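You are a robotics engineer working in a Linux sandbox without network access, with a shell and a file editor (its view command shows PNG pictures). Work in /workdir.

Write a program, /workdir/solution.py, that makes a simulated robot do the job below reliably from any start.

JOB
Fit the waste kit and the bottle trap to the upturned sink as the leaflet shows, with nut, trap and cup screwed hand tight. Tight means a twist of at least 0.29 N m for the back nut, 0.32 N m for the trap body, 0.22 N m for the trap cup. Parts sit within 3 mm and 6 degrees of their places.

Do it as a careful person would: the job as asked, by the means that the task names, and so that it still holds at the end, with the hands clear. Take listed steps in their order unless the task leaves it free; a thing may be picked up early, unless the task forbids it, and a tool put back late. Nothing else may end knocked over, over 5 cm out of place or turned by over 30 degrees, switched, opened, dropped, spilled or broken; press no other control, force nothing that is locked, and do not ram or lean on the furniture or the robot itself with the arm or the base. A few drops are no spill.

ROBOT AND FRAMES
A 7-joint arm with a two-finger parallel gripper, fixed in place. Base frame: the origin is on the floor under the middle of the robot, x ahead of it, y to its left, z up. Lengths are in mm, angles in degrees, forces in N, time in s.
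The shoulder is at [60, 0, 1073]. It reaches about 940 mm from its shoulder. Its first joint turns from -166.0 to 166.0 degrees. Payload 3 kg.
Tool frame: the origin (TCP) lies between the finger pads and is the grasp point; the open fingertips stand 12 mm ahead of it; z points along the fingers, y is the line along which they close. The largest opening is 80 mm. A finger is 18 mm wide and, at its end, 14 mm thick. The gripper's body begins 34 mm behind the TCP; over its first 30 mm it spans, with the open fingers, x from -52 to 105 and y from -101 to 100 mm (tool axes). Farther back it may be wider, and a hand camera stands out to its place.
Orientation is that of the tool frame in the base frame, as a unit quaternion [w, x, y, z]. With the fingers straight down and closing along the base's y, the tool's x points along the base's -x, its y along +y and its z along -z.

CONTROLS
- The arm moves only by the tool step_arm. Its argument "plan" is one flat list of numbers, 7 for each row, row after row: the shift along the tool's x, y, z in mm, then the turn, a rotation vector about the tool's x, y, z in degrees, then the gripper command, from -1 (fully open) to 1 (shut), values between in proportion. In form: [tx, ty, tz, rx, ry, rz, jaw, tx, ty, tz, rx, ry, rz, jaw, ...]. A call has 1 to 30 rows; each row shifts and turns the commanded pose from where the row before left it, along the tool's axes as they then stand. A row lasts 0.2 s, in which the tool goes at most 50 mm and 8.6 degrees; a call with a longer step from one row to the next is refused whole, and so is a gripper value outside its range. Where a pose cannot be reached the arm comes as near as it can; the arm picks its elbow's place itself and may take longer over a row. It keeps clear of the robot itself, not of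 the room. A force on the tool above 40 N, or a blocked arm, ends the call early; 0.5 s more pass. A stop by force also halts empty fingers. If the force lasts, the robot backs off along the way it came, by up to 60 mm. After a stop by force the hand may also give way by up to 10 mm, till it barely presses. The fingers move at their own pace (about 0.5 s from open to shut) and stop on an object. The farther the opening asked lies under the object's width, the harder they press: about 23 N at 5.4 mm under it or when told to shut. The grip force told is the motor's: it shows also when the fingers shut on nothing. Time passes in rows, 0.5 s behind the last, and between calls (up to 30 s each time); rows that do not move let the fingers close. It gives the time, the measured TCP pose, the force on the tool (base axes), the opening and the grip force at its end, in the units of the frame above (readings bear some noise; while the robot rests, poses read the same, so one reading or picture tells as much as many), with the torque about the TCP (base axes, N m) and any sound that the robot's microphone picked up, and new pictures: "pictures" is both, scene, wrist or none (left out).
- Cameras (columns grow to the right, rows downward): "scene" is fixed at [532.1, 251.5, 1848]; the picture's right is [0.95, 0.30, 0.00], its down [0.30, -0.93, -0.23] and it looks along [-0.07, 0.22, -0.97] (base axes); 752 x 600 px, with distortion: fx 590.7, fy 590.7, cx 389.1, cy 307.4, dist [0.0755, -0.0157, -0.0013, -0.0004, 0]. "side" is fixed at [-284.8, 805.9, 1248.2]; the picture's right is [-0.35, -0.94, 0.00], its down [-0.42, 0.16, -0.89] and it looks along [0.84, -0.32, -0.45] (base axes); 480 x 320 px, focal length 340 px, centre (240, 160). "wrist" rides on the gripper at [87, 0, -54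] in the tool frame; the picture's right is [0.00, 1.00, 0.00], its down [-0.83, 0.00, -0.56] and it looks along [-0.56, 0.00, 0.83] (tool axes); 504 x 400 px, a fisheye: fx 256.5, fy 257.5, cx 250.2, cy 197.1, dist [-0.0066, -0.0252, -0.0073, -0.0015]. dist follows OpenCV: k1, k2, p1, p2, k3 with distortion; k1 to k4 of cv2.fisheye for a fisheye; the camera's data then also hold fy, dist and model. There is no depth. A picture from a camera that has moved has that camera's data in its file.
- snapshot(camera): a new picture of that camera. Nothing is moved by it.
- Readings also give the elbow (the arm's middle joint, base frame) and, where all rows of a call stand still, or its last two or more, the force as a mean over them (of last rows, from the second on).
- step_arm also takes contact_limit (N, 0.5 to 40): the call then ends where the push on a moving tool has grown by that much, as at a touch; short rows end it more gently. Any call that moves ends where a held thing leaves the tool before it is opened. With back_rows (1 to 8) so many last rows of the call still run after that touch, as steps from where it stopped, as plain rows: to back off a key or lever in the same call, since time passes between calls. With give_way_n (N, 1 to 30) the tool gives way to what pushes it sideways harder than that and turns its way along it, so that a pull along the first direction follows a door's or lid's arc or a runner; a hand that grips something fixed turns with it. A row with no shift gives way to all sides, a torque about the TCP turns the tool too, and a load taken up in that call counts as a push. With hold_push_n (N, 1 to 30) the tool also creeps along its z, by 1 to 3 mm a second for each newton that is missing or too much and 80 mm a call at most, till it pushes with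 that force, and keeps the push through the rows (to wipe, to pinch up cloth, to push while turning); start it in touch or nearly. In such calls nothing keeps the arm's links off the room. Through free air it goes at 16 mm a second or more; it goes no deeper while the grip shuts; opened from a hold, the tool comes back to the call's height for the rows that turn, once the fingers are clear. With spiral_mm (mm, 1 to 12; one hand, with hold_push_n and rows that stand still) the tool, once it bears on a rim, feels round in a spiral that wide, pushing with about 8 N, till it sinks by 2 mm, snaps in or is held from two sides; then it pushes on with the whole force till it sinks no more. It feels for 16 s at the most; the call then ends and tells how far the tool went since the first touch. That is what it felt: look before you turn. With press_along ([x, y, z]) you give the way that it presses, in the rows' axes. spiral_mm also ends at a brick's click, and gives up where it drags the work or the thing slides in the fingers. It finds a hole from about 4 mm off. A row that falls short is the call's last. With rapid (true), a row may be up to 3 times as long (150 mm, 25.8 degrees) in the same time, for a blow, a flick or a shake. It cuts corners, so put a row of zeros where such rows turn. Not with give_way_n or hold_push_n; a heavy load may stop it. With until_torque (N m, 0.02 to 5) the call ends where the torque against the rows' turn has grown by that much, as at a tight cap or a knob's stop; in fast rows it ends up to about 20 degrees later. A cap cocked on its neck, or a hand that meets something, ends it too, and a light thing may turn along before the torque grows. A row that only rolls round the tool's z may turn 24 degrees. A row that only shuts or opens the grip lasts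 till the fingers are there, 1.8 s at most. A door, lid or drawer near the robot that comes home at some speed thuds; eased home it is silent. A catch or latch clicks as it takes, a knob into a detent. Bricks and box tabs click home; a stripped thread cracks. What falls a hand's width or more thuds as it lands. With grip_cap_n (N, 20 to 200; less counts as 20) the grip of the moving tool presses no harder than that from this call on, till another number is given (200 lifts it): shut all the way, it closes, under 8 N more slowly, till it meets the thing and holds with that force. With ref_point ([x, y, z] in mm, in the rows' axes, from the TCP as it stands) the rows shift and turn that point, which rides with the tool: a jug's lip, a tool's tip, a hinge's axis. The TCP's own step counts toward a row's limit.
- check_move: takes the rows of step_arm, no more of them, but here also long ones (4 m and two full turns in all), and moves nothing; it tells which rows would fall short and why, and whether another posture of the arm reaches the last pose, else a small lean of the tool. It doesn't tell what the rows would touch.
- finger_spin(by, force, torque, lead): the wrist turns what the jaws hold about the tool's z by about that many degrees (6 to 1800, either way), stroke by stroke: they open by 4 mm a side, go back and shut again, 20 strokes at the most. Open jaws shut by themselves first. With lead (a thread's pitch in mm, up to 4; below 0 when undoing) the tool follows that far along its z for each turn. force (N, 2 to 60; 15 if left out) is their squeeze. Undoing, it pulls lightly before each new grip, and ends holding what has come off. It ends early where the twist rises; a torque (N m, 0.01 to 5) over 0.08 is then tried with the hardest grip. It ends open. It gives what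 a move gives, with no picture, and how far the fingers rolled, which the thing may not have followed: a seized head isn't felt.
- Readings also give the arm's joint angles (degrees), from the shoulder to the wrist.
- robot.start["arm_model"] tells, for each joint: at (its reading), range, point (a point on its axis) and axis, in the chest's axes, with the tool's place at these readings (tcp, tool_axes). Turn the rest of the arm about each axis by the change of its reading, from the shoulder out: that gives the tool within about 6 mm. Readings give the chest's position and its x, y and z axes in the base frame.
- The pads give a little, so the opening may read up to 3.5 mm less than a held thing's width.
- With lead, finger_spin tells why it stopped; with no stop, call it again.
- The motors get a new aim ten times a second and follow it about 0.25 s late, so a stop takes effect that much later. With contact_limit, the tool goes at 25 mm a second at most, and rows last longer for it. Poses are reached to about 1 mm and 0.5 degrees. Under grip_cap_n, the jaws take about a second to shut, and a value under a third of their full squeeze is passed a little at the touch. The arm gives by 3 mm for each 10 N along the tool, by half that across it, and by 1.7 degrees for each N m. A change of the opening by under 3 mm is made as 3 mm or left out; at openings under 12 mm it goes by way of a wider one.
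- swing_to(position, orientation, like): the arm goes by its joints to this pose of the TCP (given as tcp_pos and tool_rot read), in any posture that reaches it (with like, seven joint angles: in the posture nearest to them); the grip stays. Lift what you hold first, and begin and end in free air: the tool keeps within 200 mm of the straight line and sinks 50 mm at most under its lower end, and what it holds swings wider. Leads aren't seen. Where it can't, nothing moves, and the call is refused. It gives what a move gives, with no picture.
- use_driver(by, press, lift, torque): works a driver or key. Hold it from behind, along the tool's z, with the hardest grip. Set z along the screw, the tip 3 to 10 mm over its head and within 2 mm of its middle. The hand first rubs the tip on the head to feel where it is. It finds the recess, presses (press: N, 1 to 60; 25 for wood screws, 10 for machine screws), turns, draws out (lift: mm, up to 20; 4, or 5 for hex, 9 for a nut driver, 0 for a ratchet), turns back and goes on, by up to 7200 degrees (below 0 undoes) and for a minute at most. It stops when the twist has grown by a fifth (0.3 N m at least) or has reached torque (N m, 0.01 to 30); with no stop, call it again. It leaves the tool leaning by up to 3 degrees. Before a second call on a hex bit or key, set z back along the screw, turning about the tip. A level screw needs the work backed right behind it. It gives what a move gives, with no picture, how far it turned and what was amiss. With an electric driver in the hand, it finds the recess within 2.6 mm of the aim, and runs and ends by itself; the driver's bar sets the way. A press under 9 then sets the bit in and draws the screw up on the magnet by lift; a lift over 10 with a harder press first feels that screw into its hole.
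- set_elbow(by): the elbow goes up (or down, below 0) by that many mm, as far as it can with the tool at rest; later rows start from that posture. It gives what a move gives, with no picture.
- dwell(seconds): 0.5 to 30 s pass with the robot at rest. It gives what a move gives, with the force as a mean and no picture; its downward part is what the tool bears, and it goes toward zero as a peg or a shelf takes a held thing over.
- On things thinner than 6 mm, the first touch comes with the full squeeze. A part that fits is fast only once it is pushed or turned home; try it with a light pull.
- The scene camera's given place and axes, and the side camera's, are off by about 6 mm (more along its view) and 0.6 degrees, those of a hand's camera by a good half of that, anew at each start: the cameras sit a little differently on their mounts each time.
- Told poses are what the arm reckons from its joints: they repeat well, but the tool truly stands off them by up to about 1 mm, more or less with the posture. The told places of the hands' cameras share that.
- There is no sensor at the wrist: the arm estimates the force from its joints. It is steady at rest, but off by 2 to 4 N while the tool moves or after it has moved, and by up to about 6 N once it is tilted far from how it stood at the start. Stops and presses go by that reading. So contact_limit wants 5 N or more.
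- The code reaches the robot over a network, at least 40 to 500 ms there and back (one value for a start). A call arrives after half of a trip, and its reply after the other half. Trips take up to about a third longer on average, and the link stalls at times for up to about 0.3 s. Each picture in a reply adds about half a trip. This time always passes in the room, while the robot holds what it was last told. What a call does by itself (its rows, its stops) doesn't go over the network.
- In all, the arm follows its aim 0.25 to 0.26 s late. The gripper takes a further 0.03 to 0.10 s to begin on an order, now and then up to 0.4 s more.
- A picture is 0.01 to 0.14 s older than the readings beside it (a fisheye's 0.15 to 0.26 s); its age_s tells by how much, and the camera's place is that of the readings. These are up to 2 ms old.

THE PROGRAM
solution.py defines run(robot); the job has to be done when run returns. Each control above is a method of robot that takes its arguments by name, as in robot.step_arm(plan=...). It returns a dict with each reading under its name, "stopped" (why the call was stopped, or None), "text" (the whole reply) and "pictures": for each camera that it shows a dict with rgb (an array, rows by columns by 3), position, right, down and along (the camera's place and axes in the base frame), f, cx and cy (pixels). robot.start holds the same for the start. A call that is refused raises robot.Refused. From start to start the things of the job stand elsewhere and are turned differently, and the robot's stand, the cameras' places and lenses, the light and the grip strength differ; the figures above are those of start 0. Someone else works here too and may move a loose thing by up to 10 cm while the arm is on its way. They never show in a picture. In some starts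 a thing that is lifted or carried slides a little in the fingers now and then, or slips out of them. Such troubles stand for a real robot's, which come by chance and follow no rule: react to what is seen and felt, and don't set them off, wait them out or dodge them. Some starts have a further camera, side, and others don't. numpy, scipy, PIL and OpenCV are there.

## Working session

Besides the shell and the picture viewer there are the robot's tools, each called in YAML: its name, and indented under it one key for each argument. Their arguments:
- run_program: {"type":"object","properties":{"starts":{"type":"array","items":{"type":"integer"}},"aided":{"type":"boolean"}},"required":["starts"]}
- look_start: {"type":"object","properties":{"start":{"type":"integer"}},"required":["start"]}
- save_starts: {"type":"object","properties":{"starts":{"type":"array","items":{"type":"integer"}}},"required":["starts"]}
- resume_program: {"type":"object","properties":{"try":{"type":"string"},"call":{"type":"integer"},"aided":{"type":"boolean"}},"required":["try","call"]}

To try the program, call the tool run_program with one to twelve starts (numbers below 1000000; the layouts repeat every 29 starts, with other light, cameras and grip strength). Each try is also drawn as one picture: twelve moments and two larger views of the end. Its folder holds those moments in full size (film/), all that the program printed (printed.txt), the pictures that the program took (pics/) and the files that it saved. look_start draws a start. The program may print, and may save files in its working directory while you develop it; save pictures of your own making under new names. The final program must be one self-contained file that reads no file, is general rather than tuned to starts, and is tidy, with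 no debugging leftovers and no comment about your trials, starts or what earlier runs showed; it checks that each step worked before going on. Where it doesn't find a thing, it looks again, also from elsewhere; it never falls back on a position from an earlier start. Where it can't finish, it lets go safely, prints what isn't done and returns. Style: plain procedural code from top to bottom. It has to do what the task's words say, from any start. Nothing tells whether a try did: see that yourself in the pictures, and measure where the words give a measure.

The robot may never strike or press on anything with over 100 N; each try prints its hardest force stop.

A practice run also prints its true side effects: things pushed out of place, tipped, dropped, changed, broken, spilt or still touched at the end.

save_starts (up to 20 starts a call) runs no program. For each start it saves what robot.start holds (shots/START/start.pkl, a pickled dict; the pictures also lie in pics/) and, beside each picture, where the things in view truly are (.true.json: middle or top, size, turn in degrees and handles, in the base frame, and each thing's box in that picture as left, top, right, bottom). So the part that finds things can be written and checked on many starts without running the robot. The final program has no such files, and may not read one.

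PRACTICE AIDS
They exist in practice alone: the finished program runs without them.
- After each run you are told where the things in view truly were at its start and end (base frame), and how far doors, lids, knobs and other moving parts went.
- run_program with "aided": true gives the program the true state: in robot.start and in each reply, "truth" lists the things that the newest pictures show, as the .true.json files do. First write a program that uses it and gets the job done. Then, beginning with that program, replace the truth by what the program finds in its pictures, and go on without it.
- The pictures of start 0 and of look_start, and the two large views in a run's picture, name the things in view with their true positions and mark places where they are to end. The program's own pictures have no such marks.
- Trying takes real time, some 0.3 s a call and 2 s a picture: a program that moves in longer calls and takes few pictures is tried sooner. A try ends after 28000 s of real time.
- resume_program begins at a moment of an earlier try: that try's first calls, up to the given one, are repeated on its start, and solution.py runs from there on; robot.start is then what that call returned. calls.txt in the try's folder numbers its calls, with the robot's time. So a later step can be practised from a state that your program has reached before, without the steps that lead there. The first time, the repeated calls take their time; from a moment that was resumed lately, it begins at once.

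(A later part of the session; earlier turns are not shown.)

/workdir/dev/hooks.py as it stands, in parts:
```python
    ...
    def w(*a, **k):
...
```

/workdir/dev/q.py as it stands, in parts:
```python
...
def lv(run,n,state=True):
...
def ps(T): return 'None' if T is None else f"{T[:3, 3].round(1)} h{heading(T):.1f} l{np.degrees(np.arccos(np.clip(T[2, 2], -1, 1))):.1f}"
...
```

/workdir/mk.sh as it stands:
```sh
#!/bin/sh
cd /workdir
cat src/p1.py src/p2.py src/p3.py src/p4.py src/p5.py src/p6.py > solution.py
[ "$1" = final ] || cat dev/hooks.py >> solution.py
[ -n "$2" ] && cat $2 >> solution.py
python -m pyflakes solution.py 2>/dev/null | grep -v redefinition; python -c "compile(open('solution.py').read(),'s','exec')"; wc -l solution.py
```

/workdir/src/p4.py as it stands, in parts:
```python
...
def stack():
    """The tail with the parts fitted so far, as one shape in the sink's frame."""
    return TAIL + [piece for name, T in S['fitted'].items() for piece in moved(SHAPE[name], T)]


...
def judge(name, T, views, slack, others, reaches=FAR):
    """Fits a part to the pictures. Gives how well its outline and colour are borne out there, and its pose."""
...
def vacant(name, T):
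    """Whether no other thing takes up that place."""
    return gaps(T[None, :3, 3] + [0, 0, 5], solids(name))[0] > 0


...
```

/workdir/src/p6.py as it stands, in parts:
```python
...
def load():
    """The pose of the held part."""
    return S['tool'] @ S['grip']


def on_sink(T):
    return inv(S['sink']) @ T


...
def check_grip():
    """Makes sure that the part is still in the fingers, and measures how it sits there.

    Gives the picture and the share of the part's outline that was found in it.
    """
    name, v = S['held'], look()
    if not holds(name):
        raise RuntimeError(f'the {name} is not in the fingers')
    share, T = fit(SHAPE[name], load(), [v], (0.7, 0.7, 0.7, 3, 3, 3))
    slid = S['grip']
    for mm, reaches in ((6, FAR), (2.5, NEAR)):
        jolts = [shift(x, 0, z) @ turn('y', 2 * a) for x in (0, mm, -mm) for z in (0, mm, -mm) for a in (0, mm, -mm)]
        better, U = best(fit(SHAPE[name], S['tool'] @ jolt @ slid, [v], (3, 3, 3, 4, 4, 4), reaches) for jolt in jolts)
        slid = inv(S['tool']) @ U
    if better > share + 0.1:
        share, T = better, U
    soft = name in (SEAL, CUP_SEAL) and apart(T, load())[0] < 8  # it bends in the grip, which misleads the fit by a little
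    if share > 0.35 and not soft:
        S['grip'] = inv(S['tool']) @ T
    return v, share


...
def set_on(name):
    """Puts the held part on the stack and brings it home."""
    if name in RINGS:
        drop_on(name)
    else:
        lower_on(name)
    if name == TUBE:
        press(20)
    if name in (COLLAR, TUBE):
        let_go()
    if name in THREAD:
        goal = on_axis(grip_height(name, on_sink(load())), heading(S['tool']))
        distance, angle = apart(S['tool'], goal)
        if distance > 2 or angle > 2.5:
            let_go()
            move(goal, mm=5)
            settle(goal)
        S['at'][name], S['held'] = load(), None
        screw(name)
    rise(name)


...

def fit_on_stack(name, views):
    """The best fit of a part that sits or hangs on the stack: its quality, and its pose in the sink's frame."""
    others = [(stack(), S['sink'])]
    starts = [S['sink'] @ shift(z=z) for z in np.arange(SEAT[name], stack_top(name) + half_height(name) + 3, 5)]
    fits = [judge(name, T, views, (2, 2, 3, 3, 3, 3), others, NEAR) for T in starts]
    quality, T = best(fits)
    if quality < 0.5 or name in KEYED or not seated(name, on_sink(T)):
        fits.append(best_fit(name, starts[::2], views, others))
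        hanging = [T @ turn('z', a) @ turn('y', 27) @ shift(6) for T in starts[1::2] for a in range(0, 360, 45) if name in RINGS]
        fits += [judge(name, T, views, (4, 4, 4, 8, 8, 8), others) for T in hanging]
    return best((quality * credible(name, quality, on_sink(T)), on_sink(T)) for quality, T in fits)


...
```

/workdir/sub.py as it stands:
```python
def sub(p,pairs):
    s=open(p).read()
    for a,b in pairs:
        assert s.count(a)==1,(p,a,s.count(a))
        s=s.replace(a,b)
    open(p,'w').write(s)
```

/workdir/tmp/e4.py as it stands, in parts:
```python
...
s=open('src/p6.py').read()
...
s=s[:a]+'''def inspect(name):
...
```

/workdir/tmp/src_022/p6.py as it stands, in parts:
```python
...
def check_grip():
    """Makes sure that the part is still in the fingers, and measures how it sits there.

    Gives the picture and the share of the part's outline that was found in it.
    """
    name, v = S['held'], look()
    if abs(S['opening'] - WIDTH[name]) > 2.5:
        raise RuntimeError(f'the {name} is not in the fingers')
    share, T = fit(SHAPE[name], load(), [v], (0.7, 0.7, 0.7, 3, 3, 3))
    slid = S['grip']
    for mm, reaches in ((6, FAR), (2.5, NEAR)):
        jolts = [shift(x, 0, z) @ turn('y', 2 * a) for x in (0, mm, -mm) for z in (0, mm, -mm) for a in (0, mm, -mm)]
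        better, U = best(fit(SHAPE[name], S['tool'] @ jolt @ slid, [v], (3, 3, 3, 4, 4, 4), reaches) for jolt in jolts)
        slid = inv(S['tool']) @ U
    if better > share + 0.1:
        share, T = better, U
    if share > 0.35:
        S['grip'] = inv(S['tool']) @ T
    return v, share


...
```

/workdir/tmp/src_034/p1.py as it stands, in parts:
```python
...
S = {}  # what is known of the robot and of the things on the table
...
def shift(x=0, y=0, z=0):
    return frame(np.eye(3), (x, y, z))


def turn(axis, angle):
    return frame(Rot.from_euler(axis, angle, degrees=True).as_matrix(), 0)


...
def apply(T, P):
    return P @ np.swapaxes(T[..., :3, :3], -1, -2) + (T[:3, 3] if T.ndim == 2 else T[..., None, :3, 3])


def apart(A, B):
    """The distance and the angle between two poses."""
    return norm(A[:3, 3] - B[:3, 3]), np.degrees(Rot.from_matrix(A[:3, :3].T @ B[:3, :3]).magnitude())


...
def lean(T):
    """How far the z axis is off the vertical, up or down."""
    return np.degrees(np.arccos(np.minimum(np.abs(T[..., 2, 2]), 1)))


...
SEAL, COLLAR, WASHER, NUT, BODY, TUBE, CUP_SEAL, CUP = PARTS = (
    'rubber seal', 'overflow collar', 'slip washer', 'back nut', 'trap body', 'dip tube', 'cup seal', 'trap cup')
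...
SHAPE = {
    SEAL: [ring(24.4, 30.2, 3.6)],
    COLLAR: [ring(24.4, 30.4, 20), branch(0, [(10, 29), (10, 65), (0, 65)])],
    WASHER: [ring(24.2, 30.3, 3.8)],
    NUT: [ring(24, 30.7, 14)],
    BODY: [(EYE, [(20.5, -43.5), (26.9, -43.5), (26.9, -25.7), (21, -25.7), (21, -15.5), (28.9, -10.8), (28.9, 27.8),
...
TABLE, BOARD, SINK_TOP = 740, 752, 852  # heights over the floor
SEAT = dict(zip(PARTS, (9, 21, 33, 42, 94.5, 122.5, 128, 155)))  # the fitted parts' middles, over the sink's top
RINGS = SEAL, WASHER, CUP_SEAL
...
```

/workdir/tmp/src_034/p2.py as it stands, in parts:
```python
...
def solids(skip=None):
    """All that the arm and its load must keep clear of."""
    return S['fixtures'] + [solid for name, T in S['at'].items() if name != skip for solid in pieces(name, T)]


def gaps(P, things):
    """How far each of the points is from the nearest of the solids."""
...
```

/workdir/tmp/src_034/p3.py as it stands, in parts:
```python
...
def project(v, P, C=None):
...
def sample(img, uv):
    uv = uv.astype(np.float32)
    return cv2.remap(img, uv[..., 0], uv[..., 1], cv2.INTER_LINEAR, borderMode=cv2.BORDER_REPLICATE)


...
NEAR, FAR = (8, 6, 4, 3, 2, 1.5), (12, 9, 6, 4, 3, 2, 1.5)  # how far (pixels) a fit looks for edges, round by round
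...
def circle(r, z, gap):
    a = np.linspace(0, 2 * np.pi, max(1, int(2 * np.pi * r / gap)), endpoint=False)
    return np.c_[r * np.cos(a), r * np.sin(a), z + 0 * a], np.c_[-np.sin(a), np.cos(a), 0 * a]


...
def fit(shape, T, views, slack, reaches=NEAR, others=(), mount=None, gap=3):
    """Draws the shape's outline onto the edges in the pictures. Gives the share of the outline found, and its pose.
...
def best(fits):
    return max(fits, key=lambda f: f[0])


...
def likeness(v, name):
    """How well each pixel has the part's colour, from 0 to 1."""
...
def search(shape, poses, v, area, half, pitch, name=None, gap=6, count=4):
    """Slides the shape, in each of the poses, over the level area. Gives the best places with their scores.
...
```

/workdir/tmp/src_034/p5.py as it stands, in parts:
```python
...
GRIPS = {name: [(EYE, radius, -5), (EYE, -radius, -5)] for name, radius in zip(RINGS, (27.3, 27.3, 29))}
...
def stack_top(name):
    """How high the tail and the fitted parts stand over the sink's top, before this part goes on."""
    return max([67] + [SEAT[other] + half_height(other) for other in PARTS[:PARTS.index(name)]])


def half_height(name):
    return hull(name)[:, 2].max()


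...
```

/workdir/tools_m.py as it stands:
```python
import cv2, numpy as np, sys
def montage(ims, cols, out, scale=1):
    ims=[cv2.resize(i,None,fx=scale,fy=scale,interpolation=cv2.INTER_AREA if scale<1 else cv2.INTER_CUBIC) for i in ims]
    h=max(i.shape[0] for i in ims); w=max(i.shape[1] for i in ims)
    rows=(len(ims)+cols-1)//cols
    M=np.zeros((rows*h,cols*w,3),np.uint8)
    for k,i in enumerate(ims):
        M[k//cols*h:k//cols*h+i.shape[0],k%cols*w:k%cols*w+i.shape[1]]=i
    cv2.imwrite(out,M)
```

View /workdir/tmp/m2.png

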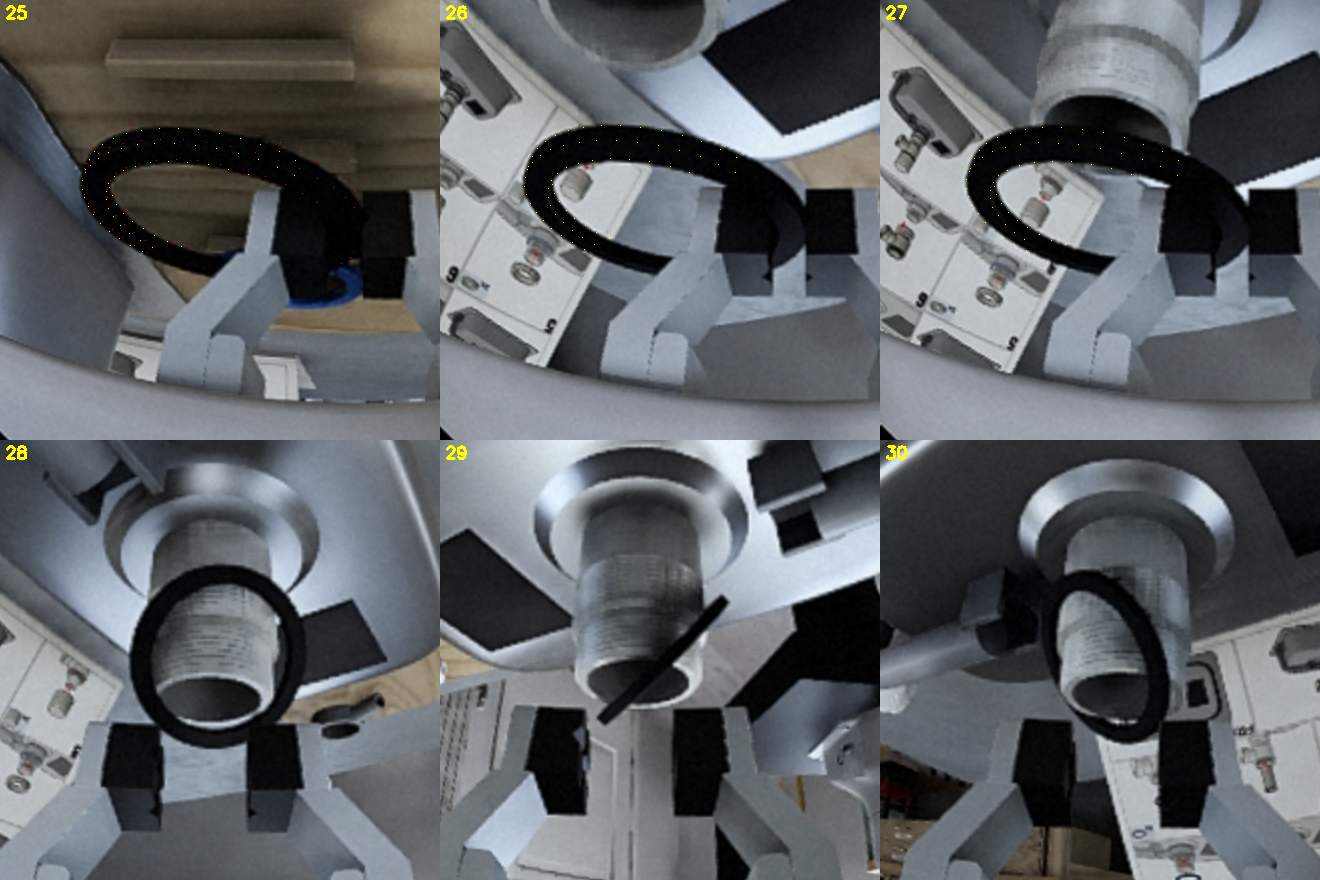

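```bash
cd /workdir && cat > tmp/a.py <<'E'
exec(open('/workdir/dev/q.py').read())
import re
R=[]
for f in sorted(glob.glob('/workdir/runs/03[0-5]*/log.txt')):
    run=f.split('/')[-2]
    for l in open(f):
        m=re.search(r'check_grip s(\S+) w(\S+) .* v(\d+)$',l)
        if not m or float(m.group(2))>9: continue
        v=lv(run,int(m.group(3))); name=S['held']
        if name not in (SEAL,CUP_SEAL) or name not in v['truth']: continue
        share, T = fit(SHAPE[name], load(), [v], (0.7, 0.7, 0.7, 3, 3, 3))
        slid = S['grip']
        for mm, reaches in ((6, FAR), (2.5, NEAR)):
            jolts = [shift(x, 0, z) @ turn('y', 2 * a) for x in (0, mm, -mm) for z in (0, mm, -mm) for a in (0, mm, -mm)]
            better, U = best(fit(SHAPE[name], S['tool'] @ jolt @ slid, [v], (3, 3, 3, 4, 4, 4), reaches) for jolt in jolts)
            slid = inv(S['tool']) @ U
        s0=share
        if better > share + 0.1: share, T = better, U
        c=np.array(v['truth'][name]['centre'],float)
        R.append((name,run,int(m.group(3)),round(s0,2),round(share,2),round(apart(T,load())[0],1),round(np.degrees(np.arccos(min(1,abs(T[:3,2]@load()[:3,2])))),1),(apply(inv(S['tool']),c)-S['grip'][:3,3]).round(1)))
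        if len(R)>400: break
for name in (SEAL,CUP_SEAL):
    r=[x for x in R if x[0]==name]
    print(name,len(r),np.percentile([x[5] for x in r],[0,50,90,100]),np.percentile([x[6] for x in r],[0,50,90,100]),np.percentile([x[4] for x in r],[0,5,50]))
    for x in r:
        if x[5]>7 or norm(x[7])>2.5: print(*x[1:])
E
OMP_NUM_THREADS=1 timeout 570 python tmp/a.py
```

```text
rubber seal 154 [ 0.    1.    4.69 11.2 ] [ 0.1   1.1   2.47 21.  ] [0.38 0.62 0.78]
030_start130 27 0.59 0.75 7.7 2.0 [-1.3  0.6 -0.4]
031_start135 26 0.8 0.8 0.1 1.3 [ 2.7 -1.  -1. ]
031_start135 27 0.8 0.91 1.6 1.3 [ 2.4 -0.4 -1.4]
032_start146 24 0.5 0.8 11.0 3.8 [ 0.2 -0.4 -1.4]
032_start152 27 0.55 0.77 11.1 2.4 [-0.3 -0.3 -0.3]
033_start153 30 0.19 0.87 8.3 1.6 [-7.4 -1.3 -4. ]
033_start153 31 0.61 0.77 6.7 3.8 [-1.5 -0.9  2.4]
034_start159 39 0.53 0.68 3.0 1.0 [ 0.9 -0.3 -2.6]
034_start162 49 0.18 0.93 9.1 3.3 [-6.6  0.6 -4.9]
034_start162 50 0.83 0.83 0.7 1.6 [ 2.  -1.1 -1.9]
034_start164 48 0.35 0.75 7.4 21.0 [ 6.3 -0.4  3.9]
034_start164 49 0.38 0.38 0.1 1.4 [6.8 0.3 3.7]
035_start170 25 0.59 0.73 11.2 2.5 [ 0.3  0.7 -1. ]
035_start170 26 0.87 0.87 0.4 0.3 [ 8.1  5.8 -7.5]
035_start170 27 0.89 0.89 0.6 0.8 [ 8.1  5.3 -6.9]
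035_start170 105 0.4 0.79 3.6 0.6 [ -16.7  255.5 -122.1]
035_start170 106 0.79 0.79 1.3 1.6 [52.2  3.8 32.9]
035_start170 107 0.5 0.88 3.0 0.5 [ 8.5  3.7 32.4]
035_start170 457 0.35 0.9 7.1 13.3 [ 9.2 -0.5 -1.2]
035_start170 458 0.51 0.94 7.6 14.3 [ 8.4 -0.2 -1. ]
035_start170 459 0.48 0.93 6.3 14.1 [ 9.3 -0.5 -1.5]
035_start173 23 0.54 0.75 8.5 5.9 [-0.3 -0.1 -2.8]
035_start173 24 0.75 0.75 0.0 0.9 [ 5.4 -3.2 -8.1]
035_start173 25 0.76 0.76 0.2 1.5 [ 5.8 -4.1 -7.7]
cup seal 127 [ 0.1   0.5   1.24 10.5 ] [ 0.1  0.7  1.7 21.4] [0.59 0.63 0.74]
033_start153 179 0.26 0.7 10.5 6.7 [ 8.9 -0.4 -0.2]
033_start155 103 0.45 0.61 2.2 0.7 [ 1.2 -0.5 -3. ]
033_start155 104 0.55 0.76 3.9 3.6 [ 2.2  0.  -2.8]
033_start158 278 0.19 0.65 4.4 21.4 [ 3.5 -0.7 -1.9]
033_start158 279 0.17 0.75 6.3 10.8 [ 3.6 -0.6  0.2]
```

```bash
cd /workdir && cat > tmp/b.py <<'E'
exec(open('/workdir/dev/q.py').read())
views=[lv('035_start170',n) for n in (28,29,30)]
name=SEAL; others=[(stack(),S['sink'])]
print(apply(inv(S['sink']),np.array(views[2]['truth'][SEAL]['centre'],float)))
starts = [S['sink'] @ shift(z=z) for z in np.arange(SEAT[name], stack_top(name) + half_height(name) + 3, 5)]
for tilt in (27,40,50):
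    t0=time.time()
    hanging = [T @ turn('z', a) @ turn('y', tilt) @ shift(6) for T in starts[1::2] for a in range(0, 360, 45)]
    fits = sorted([judge(name, T, views, (4, 4, 4, 8, 8, 8), others) for T in hanging],key=lambda f:-f[0])
    print(tilt,[(round(q,2),ps(on_sink(T))) for q,T in fits[:3]],time.time()-t0)
E
OMP_NUM_THREADS=1 python tmp/b.py
```

```text
[ 5.27 -7.02 55.99]
27 [(np.float64(0.5), '[ 2.2 -4.8 51.6] h-44.4 l36.3'), (np.float64(0.38), '[ 3.6 -3.6 59. ] h-43.4 l42.2'), (np.float64(0.37), '[ 0.3 -5.  59.5] h-90.3 l30.4')] 1.8244836330413818
40 [(np.float64(0.44), '[ 1.2 -4.5 51.4] h-45.0 l44.0'), (np.float64(0.42), '[ 3.4 -3.3 59.8] h-44.6 l49.4'), (np.float64(0.35), '[ 1.7 -4.6 51.6] h-90.0 l39.2')] 1.7478511333465576
50 [(np.float64(0.49), '[ 0.6 -3.7 52.1] h-45.0 l48.3'), (np.float64(0.42), '[ 3.4 -3.4 59.9] h-45.0 l50.5'), (np.float64(0.41), '[ 2.8 -2.  51. ] h-90.1 l51.9')] 1.7250947952270508
```

```bash
cd /workdir && cat > tmp/b.py <<'E'
exec(open('/workdir/dev/q.py').read())
import re
def hanging(name, views):
    poses = np.array([turn('z', a) @ turn('y', tilt) @ shift(x) for a in range(0, 360, 15) for tilt in range(15, 66, 10) for x in (-5, 0, 5, 10)])
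    poses = np.concatenate([S['sink'] @ shift(z=z) @ poses for z in range(SEAT[name], int(stack_top(name)) + 4, 3)])
    W = apply(poses, circle(GRIPS[name][0][1], 0, 4)[0])
    alike = sum(sample(likeness(v, name), project(v, W)).mean(1) for v in views)
    return poses[np.argsort(-alike)[:12]]
for f in sorted(glob.glob('/workdir/runs/0[23][0-9]*/log.txt')):
    run=f.split('/')[-2]
    if run<'027': continue
    k=0
    for l in open(f):
        m=re.search(r'inspect (rubber seal|slip washer|cup seal) q(\S+) (.*) TRUE \[(.*)\] y\S+ t(\d+) v(\d+)$',l)
        if not m: continue
        name=m.group(1); n=int(m.group(6)); tilt=int(m.group(5)); tilt=min(tilt,180-tilt)
        c=np.array([float(x) for x in m.group(4).split(',')])
        if abs(c[2]-SINK_TOP-SEAT[name])<3 and tilt<6: continue
        k+=1
        if k>3: break
        try: views=[lv(run,i) for i in (n-2,n-1,n)]
        except Exception: continue
        if not all(v['hand'] for v in views): continue
        S['at'].pop(name,None)
        c=apply(inv(S['sink']),c); others=[(stack(),S['sink'])]
        t0=time.time(); q,T=best(judge(name, T, views, (4, 4, 4, 8, 8, 8), others) for T in hanging(name,views)); T=on_sink(T); t1=time.time()-t0
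        q0,T0=fit_on_stack(name,views)
        print(run[:3],run[9:],n,name,c.round(),tilt,f'| old {q0:.2f} e{norm(T0[:3,3]-c):.0f} l{lean(T0):.0f} | new {q:.2f} e{norm(T[:3,3]-c):.0f} l{lean(T):.0f} {t1:.1f}s',flush=True)
E
OMP_NUM_THREADS=1 timeout 570 python tmp/b.py
```

```text
027 122 28 rubber seal [-1. -0. 43.] 21 | old 0.57 e1 l24 | new 0.59 e1 l26 0.6s
027 123 28 rubber seal [-2.  1. 43.] 22 | old 0.65 e3 l24 | new 0.66 e3 l24 0.6s
027 125 28 rubber seal [ 0.  0. 42.] 21 | old 0.67 e1 l22 | new 0.67 e1 l22 0.6s
027 125 45 slip washer [ 1.  0. 42.] 16 | old 0.77 e1 l18 | new 0.76 e2 l14 0.7s
027 125 117 cup seal [256. -97. -90.] 0 | old 0.00 e368 l38 | new 0.00 e368 l43 0.9s
027 126 30 rubber seal [-0.  2. 42.] 21 | old 0.83 e1 l22 | new 0.84 e1 l22 0.5s
027 127 32 rubber seal [ 0. -3. 56.] 27 | old 0.56 e3 l29 | new 0.55 e2 l29 0.5s
027 128 32 rubber seal [ 2.  2. 56.] 29 | old 0.79 e1 l30 | new 0.79 e1 l30 0.5s
027 128 35 rubber seal [-0.  0. 42.] 18 | old 0.81 e1 l18 | new 0.78 e2 l16 0.5s
028 122 28 rubber seal [ 0.  1. 43.] 22 | old 0.60 e1 l24 | new 0.64 e0 l24 0.5s
028 126 30 rubber seal [-1.  1. 42.] 17 | old 0.77 e2 l18 | new 0.77 e2 l19 0.5s
028 128 30 rubber seal [ 0.  0. 42.] 19 | old 0.73 e1 l20 | new 0.75 e1 l20 0.5s
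030 130 30 rubber seal [-1. -0. 42.] 17 | old 0.60 e2 l20 | new 0.62 e2 l20 0.5s
030 130 97 cup seal [ -4.   1. 136.] 16 | old 0.59 e4 l21 | new 0.68 e1 l16 0.8s
030 131 79 cup seal [265. -75. -90.] 0 | old 0.05 e364 l18 | new 0.09 e361 l65 0.8s
030 131 90 cup seal [  4.  -1. 136.] 19 | old 0.62 e2 l18 | new 0.62 e1 l19 0.8s
030 132 91 cup seal [  5.   0. 135.] 23 | old 0.69 e1 l24 | new 0.66 e1 l28 0.8s
030 132 102 cup seal [  5.   0. 135.] 23 | old 0.57 e3 l27 | new 0.65 e2 l27 1.0s
030 132 111 cup seal [  5.   0. 135.] 23 | old 0.63 e2 l28 | new 0.67 e2 l27 0.9s
030 133 109 cup seal [  1.  -7. 134.] 29 | old 0.67 e2 l33 | new 0.69 e2 l33 0.9s
030 133 122 cup seal [  0.  -7. 134.] 29 | old 0.54 e4 l22 | new 0.68 e0 l33 0.8s
030 134 28 rubber seal [ 0. -0. 42.] 20 | old 0.72 e1 l23 | new 0.72 e1 l23 0.6s
030 135 30 rubber seal [ 2.  1. 42.] 16 | old 0.75 e2 l19 | new 0.69 e2 l19 0.6s
030 135 80 cup seal [  1.   6. 134.] 31 | old 0.60 e1 l37 | new 0.61 e1 l36 0.9s
030 135 93 cup seal [  0.   6. 134.] 31 | old 0.75 e2 l31 | new 0.74 e2 l31 0.9s
030 136 75 cup seal [ -7.   2. 135.] 28 | old 0.48 e2 l31 | new 0.63 e1 l28 0.9s
030 136 88 cup seal [ -8.   3. 135.] 28 | old 0.43 e3 l31 | new 0.66 e1 l28 0.9s
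030 136 101 cup seal [ -8.   2. 135.] 28 | old 0.44 e2 l29 | new 0.67 e1 l29 0.9s
031 135 77 cup seal [  4.   6. 134.] 31 | old 0.47 e6 l23 | new 0.75 e1 l30 0.9s
031 136 42 slip washer [ 0.  0. 42.] 18 | old 0.74 e1 l20 | new 0.71 e1 l19 0.7s
031 136 78 cup seal [  2.   1. 135.] 14 | old 0.63 e2 l18 | new 0.62 e2 l18 0.9s
031 138 103 cup seal [ -5.  -6. 134.] 28 | old 0.53 e9 l13 | new 0.62 e3 l32 0.9s
031 138 106 cup seal [ -9.  -3. 133.] 36 | old 0.53 e9 l23 | new 0.77 e2 l36 0.9s
031 139 103 cup seal [ -3.  -0. 135.] 19 | old 0.61 e4 l27 | new 0.63 e2 l23 1.0s
031 140 46 rubber seal [-1. -1. 42.] 22 | old 0.72 e2 l23 | new 0.72 e2 l24 0.6s
031 141 79 cup seal [ -1.  -8. 135.] 29 | old 0.43 e7 l23 | new 0.74 e1 l30 0.9s
031 142 119 cup seal [  4.  -1. 136.] 16 | old 0.66 e2 l19 | new 0.67 e1 l17 0.9s
031 143 46 slip washer [ 0. -0. 42.] 16 | old 0.62 e7 l1 | new 0.75 e2 l13 0.7s
031 143 84 cup seal [ -2.   5. 135.] 24 | old 0.54 e3 l29 | new 0.57 e2 l30 0.9s
032 140 37 rubber seal [-0. -1. 41.] 14 | old 0.65 e1 l14 | new 0.64 e1 l15 0.5s
032 144 30 rubber seal [-36.  19.  26.] 54 | old 0.36 e38 l29 | new 0.34 e43 l50 0.6s
032 144 61 rubber seal [-37.  19.  26.] 54 | old 0.35 e38 l45 | new 0.28 e44 l56 0.6s
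032 144 92 rubber seal [-36.  19.  26.] 54 | old 0.43 e40 l47 | new 0.34 e48 l62 0.6s
032 146 42 slip washer [ 5.  1. 57.] 35 | old 0.76 e1 l36 | new 0.77 e1 l36 0.8s
032 147 32 rubber seal [ 0. -1. 41.] 19 | old 0.64 e1 l22 | new 0.64 e1 l20 0.6s
032 148 28 rubber seal [ 0. -0. 42.] 21 | old 0.81 e2 l22 | new 0.81 e1 l22 0.6s
032 150 28 rubber seal [-1.  0. 42.] 21 | old 0.72 e1 l24 | new 0.75 e1 l24 0.6s
032 151 28 rubber seal [-0. -1. 42.] 22 | old 0.80 e1 l23 | new 0.80 e1 l23 0.6s
032 151 50 slip washer [ 1.  1. 40.] 13 | old 0.77 e0 l14 | new 0.77 e1 l14 0.7s
034 160 44 slip washer [-215.   41.  -93.] 10 | old 0.14 e254 l31 | new 0.13 e250 l37 0.6s
034 160 125 cup seal [ 92. -14.  25.] 51 | old 0.05 e136 l28 | new 0.08 e124 l22 0.9s
034 160 132 cup seal [ 92. -14.  25.] 51 | old 0.01 e159 l39 | new 0.01 e160 l51 0.9s
034 161 26 rubber seal [-35.  19.  26.] 56 | old 0.43 e39 l48 | new 0.30 e41 l53 0.6s
034 161 49 rubber seal [ 0. -0. 41.] 15 | old 0.63 e1 l16 | new 0.65 e1 l16 0.6s
034 161 64 slip washer [-99.  27.   4.] 0 | old 0.21 e106 l23 | new 0.14 e114 l49 0.7s
034 162 28 rubber seal [-212.  -33.  -91.] 13 | old 0.21 e249 l48 | new 0.29 e267 l56 0.6s
034 162 59 rubber seal [ 0. -0. 41.] 16 | old 0.71 e1 l18 | new 0.79 e1 l17 0.7s
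034 162 74 slip washer [ 1.  0. 13.] 0 | old 0.38 e22 l36 | new 0.39 e14 l41 0.7s
034 163 28 rubber seal [-190.  -10.  -69.] 90 | old 0.20 e210 l24 | new 0.20 e233 l47 0.7s
034 163 99 rubber seal [-190.  -10.  -69.] 90 | old 0.23 e225 l45 | new 0.23 e226 l32 0.7s
034 163 171 rubber seal [-190.  -10.  -69.] 90 | old 0.21 e219 l35 | new 0.25 e231 l41 0.6s
034 164 26 rubber seal [-228.  -33.  -91.] 13 | old 0.36 e255 l16 | new 0.32 e258 l65 0.6s
034 164 52 rubber seal [ 1. -1. 42.] 22 | old 0.76 e0 l23 | new 0.76 e0 l23 0.6s
034 165 28 rubber seal [ 1.  1. 56.] 28 | old 0.81 e1 l29 | new 0.80 e1 l29 0.6s
034 165 31 rubber seal [-1.  0. 42.] 17 | old 0.79 e2 l19 | new 0.82 e2 l18 0.6s
034 165 46 slip washer [-209.   -3.  -92.] 5 | old 0.09 e246 l25 | new 0.09 e239 l27 0.7s
035 167 30 rubber seal [ 0. -1. 42.] 18 | old 0.70 e1 l20 | new 0.70 e1 l21 0.6s
035 168 30 rubber seal [ 1. -1. 42.] 21 | old 0.75 e2 l22 | new 0.77 e2 l22 0.6s
035 169 30 rubber seal [ 1. -0. 42.] 17 | old 0.75 e1 l18 | new 0.77 e1 l18 0.6s
035 170 30 rubber seal [ 5. -7. 56.] 52 | old 0.50 e6 l36 | new 0.79 e1 l52 0.6s
035 170 110 rubber seal [ 6. -8. 55.] 53 | old 0.46 e6 l39 | new 0.79 e0 l53 0.6s
035 170 191 rubber seal [ 5. -8. 55.] 53 | old 0.57 e8 l48 | new 0.84 e0 l54 0.6s
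035 172 28 rubber seal [ 1.  0. 42.] 18 | old 0.68 e1 l20 | new 0.68 e1 l20 0.6s
035 173 28 rubber seal [ 4. -0. 57.] 35 | old 0.78 e1 l35 | new 0.79 e1 l35 0.6s
035 174 28 rubber seal [ 1.  0. 43.] 20 | old 0.70 e1 l22 | new 0.72 e1 l22 0.6s
035 175 28 rubber seal [-1.  0. 42.] 21 | old 0.73 e1 l23 | new 0.76 e1 l22 0.6s
035 176 28 rubber seal [ 1. -0. 42.] 15 | old 0.76 e2 l16 | new 0.76 e1 l16 0.6s
035 177 28 rubber seal [-0.  0. 42.] 21 | old 0.79 e0 l21 | new 0.81 e0 l21 0.6s
```

```bash
cd /workdir && python - <<'E'
from sub import sub
sub('src/p4.py',[
('''    return gaps(T[None, :3, 3] + [0, 0, 5], solids(name))[0] > 0
''','''    twin = any(apart(T, U)[0] < 8 for other, U in S['at'].items() if other != name)
    return not twin and gaps(T[None, :3, 3] + [0, 0, 5], solids(name))[0] > 0
''')])
sub('src/p6.py',[
('''    slid = S['grip']
    for mm''','''    if name in (SEAL, CUP_SEAL) and share > 0.42:  # a soft ring bends in the grip, which would mislead a closer fit
        return v, share
    slid = S['grip']
    for mm'''),
('''    soft = name in (SEAL, CUP_SEAL) and apart(T, load())[0] < 8  # it bends in the grip, which misleads the fit by a little
    if share > 0.35 and not soft:
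''','''    if share > 0.35:
'''),
('''def fit_on_stack(name, views):''','''def hanging(name, views):
    """The tilted poses on the stack in which the pictures show most of a ring's colour."""
    poses = np.array([turn('z', a) @ turn('y', b) @ shift(x) for a in range(0, 360, 15) for b in range(15, 66, 10) for x in (-5, 0, 5, 10)])
    poses = np.concatenate([S['sink'] @ shift(z=z) @ poses for z in np.arange(SEAT[name], stack_top(name) + 4, 3)])
    W = apply(poses, circle(GRIPS[name][0][1], 0, 4)[0])
    alike = sum(sample(likeness(v, name), project(v, W)).mean(1) for v in views)
    return poses[np.argsort(-alike)[:12]]


def fit_on_stack(name, views):'''),
('''        hanging = [T @ turn('z', a) @ turn('y', 27) @ shift(6) for T in starts[1::2] for a in range(0, 360, 45) if name in RINGS]
        fits += [judge(name, T, views, (4, 4, 4, 8, 8, 8), others) for T in hanging]
''','''        if name in RINGS:
            fits += [judge(name, T, views, (4, 4, 4, 8, 8, 8), others) for T in hanging(name, views)]
'''),
])
E
grep -h "check_grip" runs/03[2-5]*/log.txt | awk '{w=substr($5,2)+0; if (w<9) print ($4)}' | sort | uniq -c | head -30; ./mk.sh; grep -n "rise\|let_go" runs/035_start170/log.txt | head -3
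```

```text
      1 check_grip
      1 s0.38
      1 s0.52
      1 s0.55
      3 s0.56
      1 s0.57
      2 s0.59
      1 s0.60
      3 s0.62
      5 s0.63
      5 s0.64
      5 s0.65
      7 s0.66
      8 s0.67
     12 s0.68
      7 s0.69
      4 s0.70
     17 s0.71
     12 s0.72
     16 s0.73
      9 s0.74
     22 s0.75
     10 s0.76
     10 s0.77
      7 s0.78
     17 s0.79
     10 s0.80
     12 s0.81
      9 s0.82
      5 s0.83
1504 solution.py
16:   235 c75    let_go [ -6.9 -32.6  81.5] F[0.7, 1.7, 0.3] v27
17:   236 c76    rise [ -7.  -32.3  97.2] v27
34:   849 c269   let_go [13.4 23.5 83.1] F[0.8, 1.0, 0.6] v107
```

```bash
cd /workdir && sed -n 72,80p runs/035_start170/calls.txt | cut -c1-160; cat > tmp/x5.py <<'E'

_install0 = install
def install(name):
    _install0(name)
    if name == SEAL: raise RuntimeError('end of test')
E
./mk.sh dev tmp/x5.py
```

```text
72 232.7 s step_arm
73 233.8 s step_arm
74 234.9 s step_arm
75 236.2 s step_arm
76 238.2 s step_arm
77 239.4 s set_elbow
78 240.5 s step_arm
79 245.6 s step_arm
80 246.9 s set_elbow
1509 solution.py
```

resume_program:
  try: "runs/035_start170"
  call: 75
  aided: true

```text
start 170: the program ran to its end; ended at 957 s after 222 calls; force stops 0; side effects: none; picture: runs/036_start170/film.png
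truly, at the start (base frame, mm): rubber seal middle [219.0, 587.0, 762.0], turned -45.0 degrees; overflow collar middle [222.0, 792.0, 762.0], turned -108.0 degrees; slip washer middle [290.0, 658.0, 762.0], turned -45.0 degrees; dip tube middle [803.0, 226.0, 789.0], turned 11.0 degrees; cup seal middle [580.0, 226.0, 762.0], turned -45.0 degrees; back nut middle [103.0, 631.0, 759.0], turned -107.0 degrees; trap body middle [757.0, 303.0, 780.0], turned 143.0 degrees; trap cup middle [409.0, 264.0, 777.0], turned -99.0 degrees
truly, at the end (base frame, mm): rubber seal middle [459.0, 473.0, 861.0], turned 24.0 degrees; overflow collar middle [222.0, 792.0, 762.0], turned -108.0 degrees; slip washer middle [290.0, 658.0, 762.0], turned -45.0 degrees; dip tube middle [803.0, 226.0, 789.0], turned 11.0 degrees; cup seal middle [580.0, 226.0, 762.0], turned -45.0 degrees; back nut middle [103.0, 631.0, 759.0], turned -107.0 degrees; trap body middle [757.0, 303.0, 780.0], turned 143.0 degrees; trap cup middle [409.0, 264.0, 777.0], turned -99.0 degrees; upturned sink middle [462.0, 471.0, 835.0], turned -45.0 degrees; sink kit board middle [438.0, 453.0, 750.0], turned -45.0 degrees
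rubber seal: the rubber seal is not to be found
Stopped: end of test. Not fitted: overflow collar, slip washer, back nut, trap body, dip tube, cup seal, trap cup
```

```bash
cd /workdir && cat > dev/scan.sh <<'E'
#!/bin/sh
# summary of a batch: retries, stops, mends, spirals, low qualities
for d in /workdir/runs/$1_start*; do
python - $d <<'P'
import sys,re
d=sys.argv[1]; L=open(d+'/log.txt').read().split('\n'); out=[]
for l in L:
    s=l[13:].strip()
    if s.startswith('!! ') and not re.match(r'!! (take|travel|install)',s): out.append(s[:70])
    elif s.startswith('!! take'): out.append(s[3:90].replace('RuntimeError',''))
    elif s.startswith('STOP') and 'come off' not in s: out.append(s[:60])
    elif s.startswith('SOUND') and 'nothing' not in s: out.append(s[:70])
    elif s.startswith('mend'): out.append(s[:16])
    elif s.startswith('press') and 'spiral_mm' in s: out.append('spiral')
    elif s.startswith('lift_off') or 'NO GRASP' in s: out.append(s[:24])
    m=re.match(r'(locate|inspect) (.*) q([\d.]+) (\S+)',s)
    if m and float(m.group(3))<0.5 and m.group(4)!='None': out.append(f'low {m.group(1)} {m.group(2)} {m.group(3)}')
    m=re.match(r'check_grip s(\S+).*err \[(.*)\]',s)
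    if m and max(abs(float(x)) for x in m.group(2).split())>3.5: out.append('griperr '+m.group(2))
print(d[-3:],L[-2][:7].strip(),'|',' | '.join(out)[:900])
P
done
E
chmod +x dev/scan.sh; dev/scan.sh 035 | grep -v "^170"; ./mk.sh
```

```text
167 1102 | mend rubber seal
168 1143 | mend rubber seal | STOP stopped in row 4: the held thing left the tool; the com
169 1274 | mend rubber seal
171 100 | 
172 1299 | mend rubber seal | STOP stopped in row 4: the held thing left the tool; the com | mend trap body v
173 1141 | griperr -0.6 -5.5 -8.7 | griperr -4.   4.1 -8.5 | griperr -5.   4.4 -8.2 | mend rubber seal
174 1029 | mend rubber seal
175 1100 | mend rubber seal
176 1097 | mend rubber seal | mend trap body v
177 1200 | mend rubber seal | STOP stopped in row 5: the held thing left the tool; the com
178 1041 | 
1504 solution.py
```

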